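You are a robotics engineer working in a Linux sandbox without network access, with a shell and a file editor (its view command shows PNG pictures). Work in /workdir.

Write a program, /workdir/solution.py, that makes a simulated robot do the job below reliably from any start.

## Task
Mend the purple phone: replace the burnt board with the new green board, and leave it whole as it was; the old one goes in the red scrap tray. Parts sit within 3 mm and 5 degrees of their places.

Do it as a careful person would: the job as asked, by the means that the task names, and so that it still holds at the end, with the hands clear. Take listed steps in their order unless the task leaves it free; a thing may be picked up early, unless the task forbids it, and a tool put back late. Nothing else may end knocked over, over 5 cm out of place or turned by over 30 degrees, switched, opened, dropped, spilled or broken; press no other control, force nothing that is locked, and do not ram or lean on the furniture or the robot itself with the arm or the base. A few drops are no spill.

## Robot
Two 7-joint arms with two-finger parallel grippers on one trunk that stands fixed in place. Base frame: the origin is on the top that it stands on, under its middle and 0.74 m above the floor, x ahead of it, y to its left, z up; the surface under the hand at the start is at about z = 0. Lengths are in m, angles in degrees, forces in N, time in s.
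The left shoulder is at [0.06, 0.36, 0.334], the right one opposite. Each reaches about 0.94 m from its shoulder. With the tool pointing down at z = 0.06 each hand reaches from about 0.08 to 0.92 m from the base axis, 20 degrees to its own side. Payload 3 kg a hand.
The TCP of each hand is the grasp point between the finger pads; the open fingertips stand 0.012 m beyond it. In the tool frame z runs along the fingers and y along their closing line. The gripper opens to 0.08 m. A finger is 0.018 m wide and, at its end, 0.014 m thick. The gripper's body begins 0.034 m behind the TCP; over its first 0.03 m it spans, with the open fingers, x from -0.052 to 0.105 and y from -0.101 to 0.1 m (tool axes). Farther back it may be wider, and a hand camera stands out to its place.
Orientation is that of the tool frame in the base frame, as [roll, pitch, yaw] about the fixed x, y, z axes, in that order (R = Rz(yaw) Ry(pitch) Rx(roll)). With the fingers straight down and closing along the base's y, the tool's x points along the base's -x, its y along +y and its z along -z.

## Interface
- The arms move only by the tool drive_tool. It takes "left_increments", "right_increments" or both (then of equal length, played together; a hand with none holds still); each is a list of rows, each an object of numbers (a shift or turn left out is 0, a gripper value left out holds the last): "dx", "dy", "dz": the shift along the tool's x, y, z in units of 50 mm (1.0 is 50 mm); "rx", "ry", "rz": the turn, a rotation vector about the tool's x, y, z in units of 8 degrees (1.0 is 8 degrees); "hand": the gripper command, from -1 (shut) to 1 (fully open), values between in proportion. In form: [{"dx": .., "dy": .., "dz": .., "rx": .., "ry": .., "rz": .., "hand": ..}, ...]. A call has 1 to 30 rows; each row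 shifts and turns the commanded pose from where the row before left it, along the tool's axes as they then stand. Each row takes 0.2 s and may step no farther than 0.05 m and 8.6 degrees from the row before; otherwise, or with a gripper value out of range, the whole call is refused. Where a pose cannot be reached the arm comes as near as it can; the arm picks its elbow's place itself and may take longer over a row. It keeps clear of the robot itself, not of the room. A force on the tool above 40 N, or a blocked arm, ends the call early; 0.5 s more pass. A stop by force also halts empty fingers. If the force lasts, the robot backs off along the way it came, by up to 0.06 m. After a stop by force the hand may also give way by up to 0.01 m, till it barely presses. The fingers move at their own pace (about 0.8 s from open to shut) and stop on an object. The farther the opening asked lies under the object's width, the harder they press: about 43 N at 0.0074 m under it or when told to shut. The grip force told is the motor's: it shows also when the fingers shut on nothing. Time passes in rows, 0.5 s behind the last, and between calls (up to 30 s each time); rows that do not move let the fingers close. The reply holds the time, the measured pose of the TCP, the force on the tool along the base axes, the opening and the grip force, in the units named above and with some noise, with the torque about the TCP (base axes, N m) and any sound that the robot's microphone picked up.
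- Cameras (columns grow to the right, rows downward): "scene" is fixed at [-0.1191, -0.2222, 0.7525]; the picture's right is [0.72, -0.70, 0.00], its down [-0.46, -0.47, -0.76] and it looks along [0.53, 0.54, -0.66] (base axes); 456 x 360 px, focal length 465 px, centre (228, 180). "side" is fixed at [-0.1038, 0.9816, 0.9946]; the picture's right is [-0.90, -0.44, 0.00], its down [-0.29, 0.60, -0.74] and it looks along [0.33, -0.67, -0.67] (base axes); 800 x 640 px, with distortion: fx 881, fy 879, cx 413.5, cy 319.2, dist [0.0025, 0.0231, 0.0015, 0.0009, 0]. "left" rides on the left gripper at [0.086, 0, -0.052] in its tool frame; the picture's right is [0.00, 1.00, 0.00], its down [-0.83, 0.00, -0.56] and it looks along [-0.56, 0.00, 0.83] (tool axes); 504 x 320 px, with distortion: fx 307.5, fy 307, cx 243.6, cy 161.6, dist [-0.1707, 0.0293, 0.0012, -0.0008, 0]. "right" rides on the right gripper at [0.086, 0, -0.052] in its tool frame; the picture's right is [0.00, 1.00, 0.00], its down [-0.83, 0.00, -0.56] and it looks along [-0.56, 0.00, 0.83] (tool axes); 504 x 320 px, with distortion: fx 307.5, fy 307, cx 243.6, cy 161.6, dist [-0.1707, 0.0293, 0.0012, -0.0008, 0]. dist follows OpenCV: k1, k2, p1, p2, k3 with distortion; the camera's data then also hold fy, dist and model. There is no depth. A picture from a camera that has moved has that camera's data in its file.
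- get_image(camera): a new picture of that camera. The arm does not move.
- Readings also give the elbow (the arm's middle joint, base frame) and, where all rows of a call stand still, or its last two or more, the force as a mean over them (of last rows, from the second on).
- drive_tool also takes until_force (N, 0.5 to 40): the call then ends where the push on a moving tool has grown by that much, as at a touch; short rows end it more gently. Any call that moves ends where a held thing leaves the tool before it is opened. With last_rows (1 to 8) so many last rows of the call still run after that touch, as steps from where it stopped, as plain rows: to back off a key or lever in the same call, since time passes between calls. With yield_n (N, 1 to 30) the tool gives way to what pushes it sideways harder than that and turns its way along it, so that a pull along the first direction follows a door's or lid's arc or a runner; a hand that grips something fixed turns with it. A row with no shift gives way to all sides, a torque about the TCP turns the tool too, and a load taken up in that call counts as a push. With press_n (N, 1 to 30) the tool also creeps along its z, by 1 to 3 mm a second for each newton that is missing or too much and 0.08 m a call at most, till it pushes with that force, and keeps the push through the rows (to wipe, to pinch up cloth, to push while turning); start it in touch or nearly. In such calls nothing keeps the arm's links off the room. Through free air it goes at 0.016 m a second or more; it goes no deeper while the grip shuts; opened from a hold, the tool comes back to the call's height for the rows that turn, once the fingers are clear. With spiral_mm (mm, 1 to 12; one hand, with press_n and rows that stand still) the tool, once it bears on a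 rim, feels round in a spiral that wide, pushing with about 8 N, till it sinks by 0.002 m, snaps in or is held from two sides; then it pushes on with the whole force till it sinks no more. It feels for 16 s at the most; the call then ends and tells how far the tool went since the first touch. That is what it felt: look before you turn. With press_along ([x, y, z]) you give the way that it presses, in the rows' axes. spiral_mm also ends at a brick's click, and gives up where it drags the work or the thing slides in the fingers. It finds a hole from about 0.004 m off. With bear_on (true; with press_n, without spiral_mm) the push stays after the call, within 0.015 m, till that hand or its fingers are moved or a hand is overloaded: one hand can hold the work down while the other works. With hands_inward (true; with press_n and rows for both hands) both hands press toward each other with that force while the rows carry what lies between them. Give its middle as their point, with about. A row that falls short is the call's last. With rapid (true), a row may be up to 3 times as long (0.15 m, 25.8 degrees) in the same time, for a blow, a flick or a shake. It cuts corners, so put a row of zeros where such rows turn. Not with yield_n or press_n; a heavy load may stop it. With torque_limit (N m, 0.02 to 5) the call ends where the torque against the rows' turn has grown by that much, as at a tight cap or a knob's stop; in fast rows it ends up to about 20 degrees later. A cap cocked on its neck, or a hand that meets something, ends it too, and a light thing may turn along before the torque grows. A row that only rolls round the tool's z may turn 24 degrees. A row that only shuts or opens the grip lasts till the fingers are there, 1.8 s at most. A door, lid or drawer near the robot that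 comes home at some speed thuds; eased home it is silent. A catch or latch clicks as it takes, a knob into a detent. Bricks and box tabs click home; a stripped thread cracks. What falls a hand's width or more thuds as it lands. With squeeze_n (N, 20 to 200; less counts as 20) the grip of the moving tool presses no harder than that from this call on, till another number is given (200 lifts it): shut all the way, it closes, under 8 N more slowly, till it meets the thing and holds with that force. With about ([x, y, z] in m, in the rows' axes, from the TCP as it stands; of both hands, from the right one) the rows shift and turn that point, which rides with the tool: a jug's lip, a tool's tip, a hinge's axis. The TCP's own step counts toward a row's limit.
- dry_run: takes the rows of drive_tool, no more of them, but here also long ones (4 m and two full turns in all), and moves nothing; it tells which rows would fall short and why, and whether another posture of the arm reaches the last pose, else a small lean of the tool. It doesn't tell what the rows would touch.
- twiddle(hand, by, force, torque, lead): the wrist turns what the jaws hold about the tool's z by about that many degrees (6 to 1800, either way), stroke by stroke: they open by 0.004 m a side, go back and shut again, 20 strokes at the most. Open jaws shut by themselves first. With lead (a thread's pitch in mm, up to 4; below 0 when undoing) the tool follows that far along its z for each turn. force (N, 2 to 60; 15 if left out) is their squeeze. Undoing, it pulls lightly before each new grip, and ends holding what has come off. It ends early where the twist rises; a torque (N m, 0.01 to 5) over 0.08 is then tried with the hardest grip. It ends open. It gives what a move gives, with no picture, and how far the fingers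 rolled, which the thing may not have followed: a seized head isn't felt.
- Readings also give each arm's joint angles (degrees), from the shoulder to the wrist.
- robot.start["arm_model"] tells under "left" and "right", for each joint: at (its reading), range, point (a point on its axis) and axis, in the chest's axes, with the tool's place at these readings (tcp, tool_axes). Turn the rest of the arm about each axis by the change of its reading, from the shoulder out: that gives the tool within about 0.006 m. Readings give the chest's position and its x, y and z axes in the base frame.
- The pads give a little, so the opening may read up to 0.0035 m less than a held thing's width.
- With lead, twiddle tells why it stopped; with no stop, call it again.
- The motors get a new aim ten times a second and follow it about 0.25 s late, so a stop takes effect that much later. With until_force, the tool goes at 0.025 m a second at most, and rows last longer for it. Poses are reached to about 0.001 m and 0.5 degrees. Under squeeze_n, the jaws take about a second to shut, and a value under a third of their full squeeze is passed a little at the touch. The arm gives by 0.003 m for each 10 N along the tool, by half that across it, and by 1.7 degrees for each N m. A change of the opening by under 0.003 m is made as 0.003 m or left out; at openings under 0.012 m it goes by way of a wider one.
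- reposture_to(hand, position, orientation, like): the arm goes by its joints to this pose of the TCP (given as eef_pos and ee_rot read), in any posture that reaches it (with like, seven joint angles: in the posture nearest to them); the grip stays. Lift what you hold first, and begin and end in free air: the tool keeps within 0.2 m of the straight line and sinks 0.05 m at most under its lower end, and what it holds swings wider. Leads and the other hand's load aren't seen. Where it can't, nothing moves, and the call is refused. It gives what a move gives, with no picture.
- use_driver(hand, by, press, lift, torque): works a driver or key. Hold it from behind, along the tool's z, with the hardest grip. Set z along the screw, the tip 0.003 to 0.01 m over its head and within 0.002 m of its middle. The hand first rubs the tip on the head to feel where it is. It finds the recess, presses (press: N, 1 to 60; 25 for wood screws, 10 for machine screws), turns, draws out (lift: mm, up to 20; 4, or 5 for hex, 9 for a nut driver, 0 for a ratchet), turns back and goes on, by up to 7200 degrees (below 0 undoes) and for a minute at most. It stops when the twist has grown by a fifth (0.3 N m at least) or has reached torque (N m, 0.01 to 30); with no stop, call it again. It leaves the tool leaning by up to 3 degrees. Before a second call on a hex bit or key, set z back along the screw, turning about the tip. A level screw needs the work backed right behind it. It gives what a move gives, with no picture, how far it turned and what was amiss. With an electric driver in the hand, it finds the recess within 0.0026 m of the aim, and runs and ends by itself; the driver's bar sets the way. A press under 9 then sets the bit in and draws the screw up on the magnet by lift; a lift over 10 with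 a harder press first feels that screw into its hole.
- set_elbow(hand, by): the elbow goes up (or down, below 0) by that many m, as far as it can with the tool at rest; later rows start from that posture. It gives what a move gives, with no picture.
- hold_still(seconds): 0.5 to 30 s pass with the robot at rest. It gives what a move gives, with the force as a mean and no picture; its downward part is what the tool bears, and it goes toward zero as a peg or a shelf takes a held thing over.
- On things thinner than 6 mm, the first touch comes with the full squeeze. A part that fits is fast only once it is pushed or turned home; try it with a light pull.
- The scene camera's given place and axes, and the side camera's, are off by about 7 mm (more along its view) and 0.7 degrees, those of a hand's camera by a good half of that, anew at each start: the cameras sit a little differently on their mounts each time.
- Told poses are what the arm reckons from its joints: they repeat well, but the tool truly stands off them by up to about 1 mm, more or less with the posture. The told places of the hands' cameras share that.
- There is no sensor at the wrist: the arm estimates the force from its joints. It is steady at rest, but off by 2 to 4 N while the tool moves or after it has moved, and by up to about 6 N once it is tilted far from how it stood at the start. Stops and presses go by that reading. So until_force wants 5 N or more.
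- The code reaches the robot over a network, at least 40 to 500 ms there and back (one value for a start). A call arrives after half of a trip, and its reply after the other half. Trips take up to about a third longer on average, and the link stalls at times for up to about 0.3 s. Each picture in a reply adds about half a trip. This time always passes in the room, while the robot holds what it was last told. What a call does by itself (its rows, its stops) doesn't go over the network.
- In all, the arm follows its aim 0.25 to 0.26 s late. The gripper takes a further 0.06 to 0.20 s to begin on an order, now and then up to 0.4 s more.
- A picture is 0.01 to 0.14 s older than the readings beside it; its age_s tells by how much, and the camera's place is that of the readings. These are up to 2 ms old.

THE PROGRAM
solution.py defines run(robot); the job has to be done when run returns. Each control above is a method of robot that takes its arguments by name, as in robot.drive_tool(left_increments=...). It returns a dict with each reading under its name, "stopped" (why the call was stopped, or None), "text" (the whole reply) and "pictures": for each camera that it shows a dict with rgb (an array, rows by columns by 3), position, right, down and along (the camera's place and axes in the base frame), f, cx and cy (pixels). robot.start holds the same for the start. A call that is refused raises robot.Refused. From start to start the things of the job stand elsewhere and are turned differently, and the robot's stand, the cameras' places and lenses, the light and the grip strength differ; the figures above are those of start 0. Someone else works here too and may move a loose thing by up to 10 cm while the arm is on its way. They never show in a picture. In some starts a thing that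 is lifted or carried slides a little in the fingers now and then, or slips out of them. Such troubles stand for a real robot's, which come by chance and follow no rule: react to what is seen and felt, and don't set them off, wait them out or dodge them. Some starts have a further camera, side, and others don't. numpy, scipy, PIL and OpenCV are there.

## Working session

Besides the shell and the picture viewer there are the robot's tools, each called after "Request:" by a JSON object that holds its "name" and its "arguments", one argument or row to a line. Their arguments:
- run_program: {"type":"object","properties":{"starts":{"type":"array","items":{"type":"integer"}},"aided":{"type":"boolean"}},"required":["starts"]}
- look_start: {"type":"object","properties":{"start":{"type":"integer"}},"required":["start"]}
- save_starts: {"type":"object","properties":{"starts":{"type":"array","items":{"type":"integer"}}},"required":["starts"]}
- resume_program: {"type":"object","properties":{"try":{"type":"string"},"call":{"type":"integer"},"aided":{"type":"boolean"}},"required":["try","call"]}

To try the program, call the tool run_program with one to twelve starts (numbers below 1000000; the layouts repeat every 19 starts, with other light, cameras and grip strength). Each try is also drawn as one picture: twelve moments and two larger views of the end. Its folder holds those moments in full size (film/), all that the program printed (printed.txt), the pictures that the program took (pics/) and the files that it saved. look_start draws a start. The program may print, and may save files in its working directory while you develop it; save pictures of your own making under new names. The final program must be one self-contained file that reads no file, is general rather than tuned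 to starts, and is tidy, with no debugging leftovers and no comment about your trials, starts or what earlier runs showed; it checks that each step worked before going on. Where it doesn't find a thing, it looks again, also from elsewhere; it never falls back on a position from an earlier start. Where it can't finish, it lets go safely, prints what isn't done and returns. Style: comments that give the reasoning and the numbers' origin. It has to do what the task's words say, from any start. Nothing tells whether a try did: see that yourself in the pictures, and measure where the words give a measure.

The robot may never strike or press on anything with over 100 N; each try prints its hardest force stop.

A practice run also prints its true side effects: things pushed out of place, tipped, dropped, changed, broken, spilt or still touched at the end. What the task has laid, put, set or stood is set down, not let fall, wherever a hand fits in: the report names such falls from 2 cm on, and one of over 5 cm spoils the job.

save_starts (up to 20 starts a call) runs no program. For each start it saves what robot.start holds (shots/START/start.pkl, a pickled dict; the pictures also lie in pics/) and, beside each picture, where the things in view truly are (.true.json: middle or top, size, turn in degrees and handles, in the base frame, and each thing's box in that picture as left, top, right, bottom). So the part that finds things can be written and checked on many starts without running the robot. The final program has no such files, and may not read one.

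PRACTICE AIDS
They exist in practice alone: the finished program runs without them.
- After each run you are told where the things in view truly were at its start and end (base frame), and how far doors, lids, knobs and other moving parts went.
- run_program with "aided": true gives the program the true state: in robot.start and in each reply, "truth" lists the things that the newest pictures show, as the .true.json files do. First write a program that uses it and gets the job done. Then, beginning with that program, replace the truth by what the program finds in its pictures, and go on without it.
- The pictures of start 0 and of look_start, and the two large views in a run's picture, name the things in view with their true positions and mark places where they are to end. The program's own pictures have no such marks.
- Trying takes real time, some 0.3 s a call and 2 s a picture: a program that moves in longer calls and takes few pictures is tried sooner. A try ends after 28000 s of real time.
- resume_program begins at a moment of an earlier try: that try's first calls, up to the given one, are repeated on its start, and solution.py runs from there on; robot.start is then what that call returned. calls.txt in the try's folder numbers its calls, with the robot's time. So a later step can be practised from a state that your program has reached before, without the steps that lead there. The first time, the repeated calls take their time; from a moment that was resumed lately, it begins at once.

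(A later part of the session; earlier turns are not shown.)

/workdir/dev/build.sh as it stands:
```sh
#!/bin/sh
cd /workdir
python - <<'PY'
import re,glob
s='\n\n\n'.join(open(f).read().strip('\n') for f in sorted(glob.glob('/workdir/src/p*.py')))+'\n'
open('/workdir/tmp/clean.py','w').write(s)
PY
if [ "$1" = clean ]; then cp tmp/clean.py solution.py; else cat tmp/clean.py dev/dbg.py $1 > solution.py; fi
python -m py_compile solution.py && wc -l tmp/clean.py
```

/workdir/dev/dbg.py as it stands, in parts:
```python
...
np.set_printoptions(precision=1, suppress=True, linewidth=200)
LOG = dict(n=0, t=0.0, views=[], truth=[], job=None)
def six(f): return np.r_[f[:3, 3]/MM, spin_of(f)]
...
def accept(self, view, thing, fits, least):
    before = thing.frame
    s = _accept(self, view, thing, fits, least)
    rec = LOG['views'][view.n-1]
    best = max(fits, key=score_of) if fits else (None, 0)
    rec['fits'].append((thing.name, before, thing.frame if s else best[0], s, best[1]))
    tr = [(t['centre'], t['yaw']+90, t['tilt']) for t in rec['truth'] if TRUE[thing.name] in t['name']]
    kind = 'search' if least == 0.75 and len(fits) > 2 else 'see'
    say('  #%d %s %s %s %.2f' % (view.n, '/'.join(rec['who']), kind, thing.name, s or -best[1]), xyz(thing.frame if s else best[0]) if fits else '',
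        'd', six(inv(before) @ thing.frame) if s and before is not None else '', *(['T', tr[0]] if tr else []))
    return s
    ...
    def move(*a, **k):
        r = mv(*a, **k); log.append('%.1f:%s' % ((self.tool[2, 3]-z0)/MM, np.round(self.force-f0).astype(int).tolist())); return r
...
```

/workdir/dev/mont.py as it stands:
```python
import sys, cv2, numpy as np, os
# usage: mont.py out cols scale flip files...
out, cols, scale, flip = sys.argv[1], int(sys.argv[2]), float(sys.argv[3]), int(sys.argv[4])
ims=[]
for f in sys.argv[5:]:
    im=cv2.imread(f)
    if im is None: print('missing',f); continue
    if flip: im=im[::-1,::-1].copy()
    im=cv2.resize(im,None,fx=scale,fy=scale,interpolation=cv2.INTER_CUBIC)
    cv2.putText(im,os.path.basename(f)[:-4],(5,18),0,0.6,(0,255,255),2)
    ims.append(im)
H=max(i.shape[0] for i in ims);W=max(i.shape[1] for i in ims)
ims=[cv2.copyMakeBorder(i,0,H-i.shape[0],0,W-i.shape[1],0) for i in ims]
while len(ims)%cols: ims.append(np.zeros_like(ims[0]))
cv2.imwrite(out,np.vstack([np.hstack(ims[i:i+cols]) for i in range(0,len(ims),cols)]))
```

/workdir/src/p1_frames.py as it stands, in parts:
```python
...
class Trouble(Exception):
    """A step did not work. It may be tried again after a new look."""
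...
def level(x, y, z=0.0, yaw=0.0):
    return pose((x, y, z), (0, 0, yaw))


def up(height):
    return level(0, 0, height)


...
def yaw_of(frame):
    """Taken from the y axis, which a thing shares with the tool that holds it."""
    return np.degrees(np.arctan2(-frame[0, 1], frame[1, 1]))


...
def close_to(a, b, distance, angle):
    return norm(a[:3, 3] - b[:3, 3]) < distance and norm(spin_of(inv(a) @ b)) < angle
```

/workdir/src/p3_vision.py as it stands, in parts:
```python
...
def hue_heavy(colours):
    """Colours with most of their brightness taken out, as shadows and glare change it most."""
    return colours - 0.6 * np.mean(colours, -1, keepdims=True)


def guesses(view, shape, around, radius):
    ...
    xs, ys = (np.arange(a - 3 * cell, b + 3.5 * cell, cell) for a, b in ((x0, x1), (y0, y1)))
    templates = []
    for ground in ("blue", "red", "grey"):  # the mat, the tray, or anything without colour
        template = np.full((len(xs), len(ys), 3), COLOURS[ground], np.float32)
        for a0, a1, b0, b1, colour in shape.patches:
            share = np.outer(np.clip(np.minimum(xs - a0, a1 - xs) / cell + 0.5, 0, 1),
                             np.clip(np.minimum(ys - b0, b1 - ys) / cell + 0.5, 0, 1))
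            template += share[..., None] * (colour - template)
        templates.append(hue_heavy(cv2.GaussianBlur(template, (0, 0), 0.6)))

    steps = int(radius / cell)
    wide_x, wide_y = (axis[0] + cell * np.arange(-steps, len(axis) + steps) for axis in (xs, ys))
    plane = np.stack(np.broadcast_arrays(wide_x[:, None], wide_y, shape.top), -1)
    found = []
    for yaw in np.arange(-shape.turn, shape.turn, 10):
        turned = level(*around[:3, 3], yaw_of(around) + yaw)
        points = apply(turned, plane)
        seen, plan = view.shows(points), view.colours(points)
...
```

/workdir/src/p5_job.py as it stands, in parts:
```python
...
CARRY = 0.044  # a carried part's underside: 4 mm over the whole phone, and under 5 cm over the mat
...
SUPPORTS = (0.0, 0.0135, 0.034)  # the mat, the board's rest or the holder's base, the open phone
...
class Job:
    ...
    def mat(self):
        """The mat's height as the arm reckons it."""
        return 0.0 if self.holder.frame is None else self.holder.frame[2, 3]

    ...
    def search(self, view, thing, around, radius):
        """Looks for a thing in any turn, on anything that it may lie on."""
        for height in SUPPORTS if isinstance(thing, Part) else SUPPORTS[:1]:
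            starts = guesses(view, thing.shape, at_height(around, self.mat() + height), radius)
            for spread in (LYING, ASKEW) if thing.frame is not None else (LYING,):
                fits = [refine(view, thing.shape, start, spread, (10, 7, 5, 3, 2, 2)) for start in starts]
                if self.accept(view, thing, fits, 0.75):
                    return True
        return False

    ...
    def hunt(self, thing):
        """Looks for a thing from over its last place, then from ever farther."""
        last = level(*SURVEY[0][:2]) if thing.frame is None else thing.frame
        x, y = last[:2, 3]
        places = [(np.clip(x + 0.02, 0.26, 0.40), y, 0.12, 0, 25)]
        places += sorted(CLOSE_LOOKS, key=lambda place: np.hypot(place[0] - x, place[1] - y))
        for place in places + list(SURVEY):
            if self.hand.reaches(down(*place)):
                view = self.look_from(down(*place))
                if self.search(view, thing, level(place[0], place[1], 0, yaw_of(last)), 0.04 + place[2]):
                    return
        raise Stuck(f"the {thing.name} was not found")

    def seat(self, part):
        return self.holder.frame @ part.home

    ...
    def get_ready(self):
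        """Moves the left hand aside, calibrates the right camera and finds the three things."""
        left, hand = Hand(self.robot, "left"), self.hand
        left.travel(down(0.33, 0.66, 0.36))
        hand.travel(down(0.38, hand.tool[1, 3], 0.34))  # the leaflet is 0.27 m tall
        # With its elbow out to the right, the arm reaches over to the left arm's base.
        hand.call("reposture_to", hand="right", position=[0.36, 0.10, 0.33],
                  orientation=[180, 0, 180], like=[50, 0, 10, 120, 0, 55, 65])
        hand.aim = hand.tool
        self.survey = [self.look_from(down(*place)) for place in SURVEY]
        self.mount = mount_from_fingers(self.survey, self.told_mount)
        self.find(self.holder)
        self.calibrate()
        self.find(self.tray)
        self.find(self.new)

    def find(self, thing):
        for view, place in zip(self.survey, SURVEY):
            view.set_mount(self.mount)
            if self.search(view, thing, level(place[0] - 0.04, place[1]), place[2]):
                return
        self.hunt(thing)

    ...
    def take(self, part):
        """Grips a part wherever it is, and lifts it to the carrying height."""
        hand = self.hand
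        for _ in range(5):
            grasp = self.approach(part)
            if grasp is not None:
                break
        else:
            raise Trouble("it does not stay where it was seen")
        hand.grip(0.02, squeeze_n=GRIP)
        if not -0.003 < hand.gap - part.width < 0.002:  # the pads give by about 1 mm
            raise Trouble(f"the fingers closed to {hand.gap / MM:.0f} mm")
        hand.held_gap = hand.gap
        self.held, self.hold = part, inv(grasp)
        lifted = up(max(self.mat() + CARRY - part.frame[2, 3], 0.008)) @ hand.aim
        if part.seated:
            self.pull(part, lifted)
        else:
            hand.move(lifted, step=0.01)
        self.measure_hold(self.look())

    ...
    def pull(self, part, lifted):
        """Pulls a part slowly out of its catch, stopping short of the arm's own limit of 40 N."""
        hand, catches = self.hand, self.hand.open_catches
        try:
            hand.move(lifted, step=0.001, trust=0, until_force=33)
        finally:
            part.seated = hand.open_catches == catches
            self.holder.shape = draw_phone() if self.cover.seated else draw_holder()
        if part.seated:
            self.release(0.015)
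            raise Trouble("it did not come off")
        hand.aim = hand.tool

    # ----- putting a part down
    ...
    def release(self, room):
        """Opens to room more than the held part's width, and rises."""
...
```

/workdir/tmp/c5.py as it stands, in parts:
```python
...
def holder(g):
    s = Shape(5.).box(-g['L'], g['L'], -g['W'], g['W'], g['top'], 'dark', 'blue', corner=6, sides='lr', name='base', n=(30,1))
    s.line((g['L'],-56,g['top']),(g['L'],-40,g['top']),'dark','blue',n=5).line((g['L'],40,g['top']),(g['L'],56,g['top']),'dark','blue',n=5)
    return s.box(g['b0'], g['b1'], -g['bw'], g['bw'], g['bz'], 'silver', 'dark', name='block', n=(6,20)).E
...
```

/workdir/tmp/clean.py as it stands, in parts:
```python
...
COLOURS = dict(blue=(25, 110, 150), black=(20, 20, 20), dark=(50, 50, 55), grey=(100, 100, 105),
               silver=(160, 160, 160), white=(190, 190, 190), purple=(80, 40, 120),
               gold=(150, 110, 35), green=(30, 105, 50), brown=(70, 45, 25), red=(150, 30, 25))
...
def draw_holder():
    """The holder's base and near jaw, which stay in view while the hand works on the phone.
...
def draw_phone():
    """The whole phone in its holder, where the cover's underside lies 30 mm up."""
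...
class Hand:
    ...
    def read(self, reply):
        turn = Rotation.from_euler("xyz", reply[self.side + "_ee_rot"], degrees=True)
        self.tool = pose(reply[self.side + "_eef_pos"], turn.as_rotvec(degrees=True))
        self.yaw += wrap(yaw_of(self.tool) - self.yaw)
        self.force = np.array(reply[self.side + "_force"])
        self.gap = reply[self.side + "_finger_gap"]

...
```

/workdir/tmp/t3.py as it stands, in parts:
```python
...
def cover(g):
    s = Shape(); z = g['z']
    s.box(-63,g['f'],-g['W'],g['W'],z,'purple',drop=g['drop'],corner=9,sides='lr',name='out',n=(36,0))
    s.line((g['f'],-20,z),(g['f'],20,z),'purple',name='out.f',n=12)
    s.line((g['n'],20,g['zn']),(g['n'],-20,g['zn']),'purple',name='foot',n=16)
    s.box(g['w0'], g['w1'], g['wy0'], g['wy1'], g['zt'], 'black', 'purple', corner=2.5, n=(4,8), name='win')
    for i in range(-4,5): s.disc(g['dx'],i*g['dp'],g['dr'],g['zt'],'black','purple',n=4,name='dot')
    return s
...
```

```bash
cd /workdir; head -48 runs/016_start4/printed.txt | cut -c1-220; ls runs/016_start0/pics | head -12; python dev/mont.py tmp/a.png 3 1.2 0 runs/016_start0/pics/00[1-9]_right.png
```

```text
  22.6   #1 get_ready search phone 0.84 [323.2 48.5 -0.0 yaw 0.2 tilt 0.1] d  T ([0.329, 0.05, 0.019], 0.0, 0)
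  22.6 CALIBRATE
  39.8     mount [ 2.  -0.   1.9 -0.1  0.3  0.1] [324.0 50.6 0.1 yaw 0.1 tilt 0.1]
  39.8   #1 get_ready search scrap tray -0.03 [71.6 403.0 0.1 yaw -79.9 tilt 0.0] d  T ([0.165, 0.187, 0.01], 155.0, 0)
  39.8   #2 get_ready search scrap tray -0.34 [125.9 469.2 0.1 yaw -89.8 tilt 0.0] d  T ([0.165, 0.187, 0.01], 155.0, 0)
  39.8   #3 get_ready search scrap tray 0.97 [156.6 190.3 0.1 yaw -23.0 tilt 0.0] d  T ([0.165, 0.187, 0.01], 155.0, 0)
  39.8   #1 get_ready search new board 1.00 [304.3 246.8 0.1 yaw 29.9 tilt 0.0] d  T ([0.312, 0.246, 0.016], 30.0, 0)
  39.8 TAKE back cover
  52.6   #8 take/approach see phone 0.95 [324.3 50.5 -0.1 yaw 0.1 tilt 0.0] d [ 0.3 -0.1 -0.2  0.1 -0.   0. ] T ([0.329, 0.05, 0.019], 0.0, 0)
  57.8   #9 take/approach see phone 0.99 [324.1 50.5 -0.2 yaw 0.1 tilt 0.0] d [-0.2  0.1 -0.1  0.   0.1 -0. ] T ([0.329, 0.05, 0.019], 0.0, 0)
  64.0     heard: pop -> open 1
  64.0   #10 take see back cover 0.99 [323.5 51.0 42.7 yaw 0.1 tilt 0.4] d [-0.7  0.7 -0.1 -0.   0.3  0. ] T ([0.324, 0.051, 0.048], 0.0, 0)
  64.0     gap 57.2 hold [ 0.7 -0.7  0.1  0.  -0.3 -0. ] F [ 0.7 -1.3 -0.9]
  64.0 LAY_ASIDE back cover
  66.8   #11 lay_aside/carry see back cover 0.99 [384.9 -64.6 44.1 yaw 0.2 tilt 0.3] d [ 0.1 -0.   0.   0.1 -0.1 -0. ] T ([0.386, -0.065, 0.05], 0.0, 0)
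  72.6     stop: stopped in row 9 (right hand): the force on the tool changed by as much as was asked; the  [385.2 -65.0 13.1 yaw 0.2 tilt 0.0] F [-0.5  0.4  1.1] gap 0.0572
  72.6     release at [385.2 -65.0 13.1 yaw 0.2 tilt 0.0] part-seat [  60.3 -114.9  -30.2    0.1    0.1    0.1] hold [ 0.6  0.7  0.1 -0.1  0.1  0. ]
  77.6   #12 lay_aside/set_down see back cover 1.00 [384.3 -64.6 -0.1 yaw 0.3 tilt 0.0] d [ 0.  -0.2  0.1 -0.  -0.   0.2] T ([0.385, -0.065, 0.005], 0.0, 0)
  77.6 TAKE aerial
  82.2   #13 take/approach see phone 0.99 [324.1 50.2 -0.1 yaw 0.1 tilt 0.0] d [ 0.  -0.3  0.   0.  -0.   0. ] T ([0.329, 0.05, 0.019], 0.0, 0)
  87.4   #14 take/approach see phone 0.83 [323.8 50.5 -0.0 yaw 0.1 tilt 0.0] d [-0.3  0.3  0.1 -0.   0.  -0. ] T ([0.329, 0.05, 0.019], 0.0, 0)
  89.7     heard: pop -> open 2
  93.3     release at [275.1 49.1 56.8 yaw -0.1 tilt 0.5] part-seat [ 0.2 -1.2 12.8  0.5  0.1 -0.2] hold [0. 0. 0. 0. 0. 0.]
aerial: it did not come off; trying again
  98.7 TAKE aerial
 101.8   #15 take/approach see phone 1.00 [323.8 50.2 -0.1 yaw 0.2 tilt 0.0] d [-0.  -0.3 -0.1  0.  -0.   0.1] T ([0.329, 0.05, 0.019], 0.0, 0)
 106.9   #16 take/approach see phone 1.00 [323.8 50.2 -0.0 yaw 0.2 tilt 0.0] d [ 0.   0.   0.1 -0.   0.  -0. ] T ([0.329, 0.05, 0.019], 0.0, 0)
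 112.8     release at [274.7 49.6 57.4 yaw 0.2 tilt 0.0] part-seat [-0.2 -0.4 13.4 -0.  -0.   0. ] hold [0. 0. 0. 0. 0. 0.]
aerial: it did not come off; trying again
 118.1 TAKE aerial
 121.7   #17 take/approach see phone 1.00 [323.8 50.5 -0.0 yaw 0.2 tilt 0.1] d [-0.1  0.3  0.   0.  -0.   0. ] T ([0.329, 0.05, 0.019], 0.0, 0)
 127.0   #18 take/approach see phone 1.00 [323.7 50.2 -0.2 yaw 0.2 tilt 0.1] d [-0.1 -0.3 -0.2 -0.  -0.1  0. ] T ([0.329, 0.05, 0.019], 0.0, 0)
 133.6     release at [274.8 50.0 56.5 yaw 0.1 tilt 0.3] part-seat [ 0.2  0.1 12.8  0.3  0.  -0.1] hold [0. 0. 0. 0. 0. 0.]
aerial: it did not come off; trying again
 139.0 TAKE aerial
 142.0   #19 take/approach see phone 1.00 [323.9 50.2 -0.0 yaw 0.1 tilt 0.1] d [ 0.2  0.   0.1  0.   0.  -0.1] T ([0.329, 0.05, 0.019], 0.0, 0)
 147.1   #20 take/approach see phone 1.00 [323.9 50.1 -0.0 yaw 0.0 tilt 0.1] d [-0.  -0.1 -0.   0.  -0.  -0.1] T ([0.329, 0.05, 0.019], 0.0, 0)
 153.7     release at [274.9 49.8 56.2 yaw 0.1 tilt 0.2] part-seat [ 0.1 -0.2 12.3  0.1  0.   0.1] hold [0. 0. 0. 0. 0. 0.]
aerial: it did not come off; trying again
 159.1 TAKE aerial
 162.2   #21 take/approach see phone 1.00 [324.0 50.1 -0.0 yaw 0.2 tilt 0.1] d [ 0.2 -0.   0.  -0.   0.   0.2] T ([0.329, 0.05, 0.019], 0.0, 0)
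 167.2   #22 take/approach see phone 1.00 [323.7 50.1 0.1 yaw 0.0 tilt 0.1] d [-0.3  0.   0.1 -0.   0.  -0.1] T ([0.329, 0.05, 0.019], 0.0, 0)
 173.7     release at [274.4 49.5 56.6 yaw 0.1 tilt 0.5] part-seat [-0.2 -0.6 12.6 -0.  -0.4  0.1] hold [0. 0. 0. 0. 0. 0.]
aerial: it did not come off; trying again
 179.1 TAKE aerial
 182.2   #23 take/approach see phone 1.00 [324.0 50.3 -0.0 yaw 0.2 tilt 0.1] d [ 0.3  0.2 -0.1 -0.  -0.   0.2] T ([0.329, 0.05, 0.019], 0.0, 0)
 187.3   #24 take/approach see phone 0.98 [323.6 50.1 -0.1 yaw -0.1 tilt 0.1] d [-0.4 -0.2 -0.  -0.  -0.  -0.2] T ([0.329, 0.05, 0.019], 0.0, 0)
 194.1     release at [275.3 49.8 55.7 yaw -0.1 tilt 0.1] part-seat [ 0.8 -0.3 11.9  0.1  0.2 -0. ] hold [0. 0. 0. 0. 0. 0.]
000_left.json
000_left.png
000_right.json
000_right.png
000_scene.json
000_scene.png
000_side.json
000_side.png
010_right.json
010_right.png
013_right.json
013_right.png
missing runs/016_start0/pics/00[1-9]_right.png[ WARN:0@0.007] global loadsave.cpp:275 findDecoder imread_('runs/016_start0/pics/00[1-9]_right.png'): can't open/read file: check file path/integrity
Traceback (most recent call last):
  File "/workdir/dev/mont.py", line 12, in <module>
    H=max(i.shape[0] for i in ims);W=max(i.shape[1] for i in ims)
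ValueError: max() iterable argument is empty
```

```bash
cd /workdir; python - <<'EOF'
s=open('src/p3_vision.py').read()
s=s.replace('''        templates.append(hue_heavy(cv2.GaussianBlur(template, (0, 0), 0.6)))
''','''        if COLOURS[ground] != shape.patches[0][4]:  # red on red would match anything
            templates.append(hue_heavy(cv2.GaussianBlur(template, (0, 0), 0.6)))
''')
open('src/p3_vision.py','w').write(s)
s=open('src/p5_job.py').read()
s=s.replace('''        """Looks for a thing in any turn, on anything that it may lie on."""
        for height in SUPPORTS if isinstance(thing, Part) else SUPPORTS[:1]:
''','''        """Looks for a thing in any turn: at the height of around, then on what else it may lie on."""
        heights = sorted(SUPPORTS, key=lambda height: abs(height - around[2, 3]))
        for height in heights if isinstance(thing, Part) else SUPPORTS[:1]:
''')
s=s.replace('''level(place[0], place[1], 0, yaw_of(last))''','''level(*place[:2], last[2, 3], yaw_of(last))''')
s=s.replace('''        self.find(self.new)

    def find(self, thing):''','''        self.find(self.new, SUPPORTS[1])

    def find(self, thing, height=0.0):''')
s=s.replace("level(place[0] - 0.04, place[1]), place[2])","level(place[0] - 0.04, place[1], height), place[2])")
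s=s.replace('''        hand, catches = self.hand, self.hand.open_catches
        try:
            hand.move(lifted, step=0.001, trust=0, until_force=33)
        finally:
            part.seated = hand.open_catches == catches
            self.holder.shape = draw_phone() if self.cover.seated else draw_holder()
        if part.seated:
            self.release(0.015)
            raise Trouble("it did not come off")
        hand.aim = hand.tool
''','''        part.seated, self.holder.shape = False, draw_holder()
        self.hand.move(lifted, step=0.001, trust=0, until_force=33)
        if lifted[2, 3] - self.hand.tool[2, 3] > 0.003:
            self.release(0.015)
            raise Trouble("it did not come off")
        self.hand.aim = self.hand.tool
''')
s=s.replace('''        lifted = up(max(self.mat() + CARRY - part.frame[2, 3], 0.008)) @ hand.aim
        if part.seated:
''','''        lifted = up(max(self.mat() + CARRY - part.frame[2, 3], 0.008)) @ hand.aim
        if close_to(part.frame, self.seat(part), 0.003, 5):
''')
open('src/p5_job.py','w').write(s)
s=open('dev/dbg.py').read()
s=s.replace("LOG = dict(","import builtins\n_out = open('log.txt', 'w')\ndef print(*a):\n    builtins.print(*a, file=_out, flush=True)\n    if not isinstance(a[0], str) or not a[0].strip()[:1].isdigit(): builtins.print('%.0f s:' % LOG['t'], *a)\nLOG = dict(")
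s=s.replace("'T', tr[0]","'T', tr[0]")
open('dev/dbg.py','w').write(s)
EOF
dev/build.sh
```

```text
1079 tmp/clean.py
```

Request:
{"name": "run_program", "arguments": {
  "starts": [0,2,4],
  "aided": true
}}

```text
start 0: the program ran to its end; ended at 402 s after 315 calls; force stops 0; side effects: none; picture: runs/017_start0/film.png
truly, at the start (base frame, m): new green board middle [0.239, 0.234, 0.016], turned -79.0 degrees; purple back cover middle [0.325, 0.1, 0.035], turned -90.0 degrees; scrap top [0.38, 0.255, 0.004], turned -90.0 degrees; leaflet middle [0.582, 0.171, 0.133], turned -93.0 degrees; red scrap tray middle [0.38, 0.255, 0.01], turned -90.0 degrees; clamped phone middle [0.329, 0.1, 0.019], turned -90.0 degrees; port board rest middle [0.237, 0.234, 0.007], turned -79.0 degrees
truly, at the end (base frame, m): new green board middle [0.28, 0.1, 0.034], turned -90.0 degrees; purple back cover middle [0.324, 0.1, 0.035], turned -90.0 degrees; burnt board middle [0.38, 0.257, 0.007], turned -90.0 degrees; scrap top [0.38, 0.256, 0.004], turned -90.0 degrees; clamped phone middle [0.328, 0.1, 0.019], turned -90.0 degrees; port board rest middle [0.237, 0.234, 0.007], turned -79.0 degrees; red scrap tray middle [0.38, 0.256, 0.01], turned -90.0 degrees; leaflet middle [0.582, 0.171, 0.133], turned -93.0 degrees; green battery cell middle [0.324, -0.305, 0.013], turned -90.0 degrees; green battery cell middle [0.286, -0.305, 0.013], turned -90.0 degrees; green battery cell middle [0.362, -0.305, 0.013], turned -90.0 degrees
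137 s: speaker: it is not seen between the fingers; trying again
397 s: The phone is whole with its new board, and the burnt one is in the scrap tray.

start 2: the program ran to its end; ended at 387 s after 351 calls; force stops 0; side effects: none; picture: runs/017_start2/film.png
truly, at the start (base frame, m): new green board middle [0.246, 0.309, 0.016], turned -95.0 degrees; purple back cover middle [0.325, 0.15, 0.035], turned -90.0 degrees; scrap top [0.38, 0.305, 0.004], turned -90.0 degrees; leaflet middle [0.591, 0.198, 0.133], turned -95.0 degrees; clamped phone middle [0.329, 0.15, 0.019], turned -90.0 degrees; red scrap tray middle [0.38, 0.305, 0.01], turned -90.0 degrees; green battery cell middle [0.362, -0.255, 0.013], turned -90.0 degrees; port board rest middle [0.243, 0.309, 0.007], turned -95.0 degrees; green battery cell middle [0.324, -0.255, 0.013], turned -90.0 degrees; white cell rest middle [0.305, -0.255, 0.003], turned -90.0 degrees; green battery cell middle [0.286, -0.255, 0.013], turned -90.0 degrees
truly, at the end (base frame, m): new green board middle [0.28, 0.145, 0.034], turned -88.0 degrees; purple back cover middle [0.324, 0.146, 0.035], turned -88.0 degrees; burnt board middle [0.38, 0.305, 0.007], turned -90.0 degrees; scrap top [0.38, 0.306, 0.004], turned -90.0 degrees; clamped phone middle [0.328, 0.146, 0.019], turned -89.0 degrees; red scrap tray middle [0.38, 0.306, 0.01], turned -90.0 degrees; port board rest middle [0.243, 0.309, 0.007], turned -95.0 degrees; leaflet middle [0.591, 0.198, 0.133], turned -95.0 degrees; green battery cell middle [0.324, -0.255, 0.013], turned -90.0 degrees; green battery cell middle [0.286, -0.255, 0.013], turned -90.0 degrees; green battery cell middle [0.362, -0.255, 0.013],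 turned -90.0 degrees; white cell rest middle [0.305, -0.255, 0.003], turned -90.0 degrees; green battery cell middle [0.248, -0.255, 0.013], turned -90.0 degrees
205 s: new board: it had to be gripped anew; trying again
382 s: The phone is whole with its new board, and the burnt one is in the scrap tray.

start 4: the program ran to its end; ended at 446 s after 300 calls; force stops 0; side effects: none; picture: runs/017_start4/film.png
truly, at the start (base frame, m): new green board middle [0.312, 0.246, 0.016], turned -60.0 degrees; purple back cover middle [0.325, 0.05, 0.035], turned -90.0 degrees; scrap top [0.165, 0.187, 0.004], turned 65.0 degrees; leaflet middle [0.561, 0.028, 0.133], turned -88.0 degrees; clamped phone middle [0.329, 0.05, 0.019], turned -90.0 degrees; port board rest middle [0.31, 0.244, 0.007], turned -60.0 degrees
truly, at the end (base frame, m): new green board middle [0.281, 0.05, 0.034], turned -90.0 degrees; purple back cover middle [0.325, 0.05, 0.035], turned -90.0 degrees; burnt board middle [0.165, 0.187, 0.007], turned -114.0 degrees; scrap top [0.166, 0.189, 0.004], turned 65.0 degrees; clamped phone middle [0.329, 0.05, 0.019], turned -90.0 degrees; leaflet middle [0.561, 0.028, 0.133], turned -88.0 degrees; port board rest middle [0.31, 0.244, 0.007], turned -60.0 degrees; red scrap tray middle [0.166, 0.189, 0.01], turned 65.0 degrees; green battery cell middle [0.324, -0.355, 0.013], turned -90.0 degrees; green battery cell middle [0.362, -0.355, 0.013], turned -90.0 degrees; green battery cell middle [0.286, -0.355, 0.013], turned -90.0 degrees; white cell rest middle [0.305, -0.355, 0.003], turned -90.0 degrees
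123 s: battery: it left the fingers; trying again
440 s: The phone is whole with its new board, and the burnt one is in the scrap tray.
```

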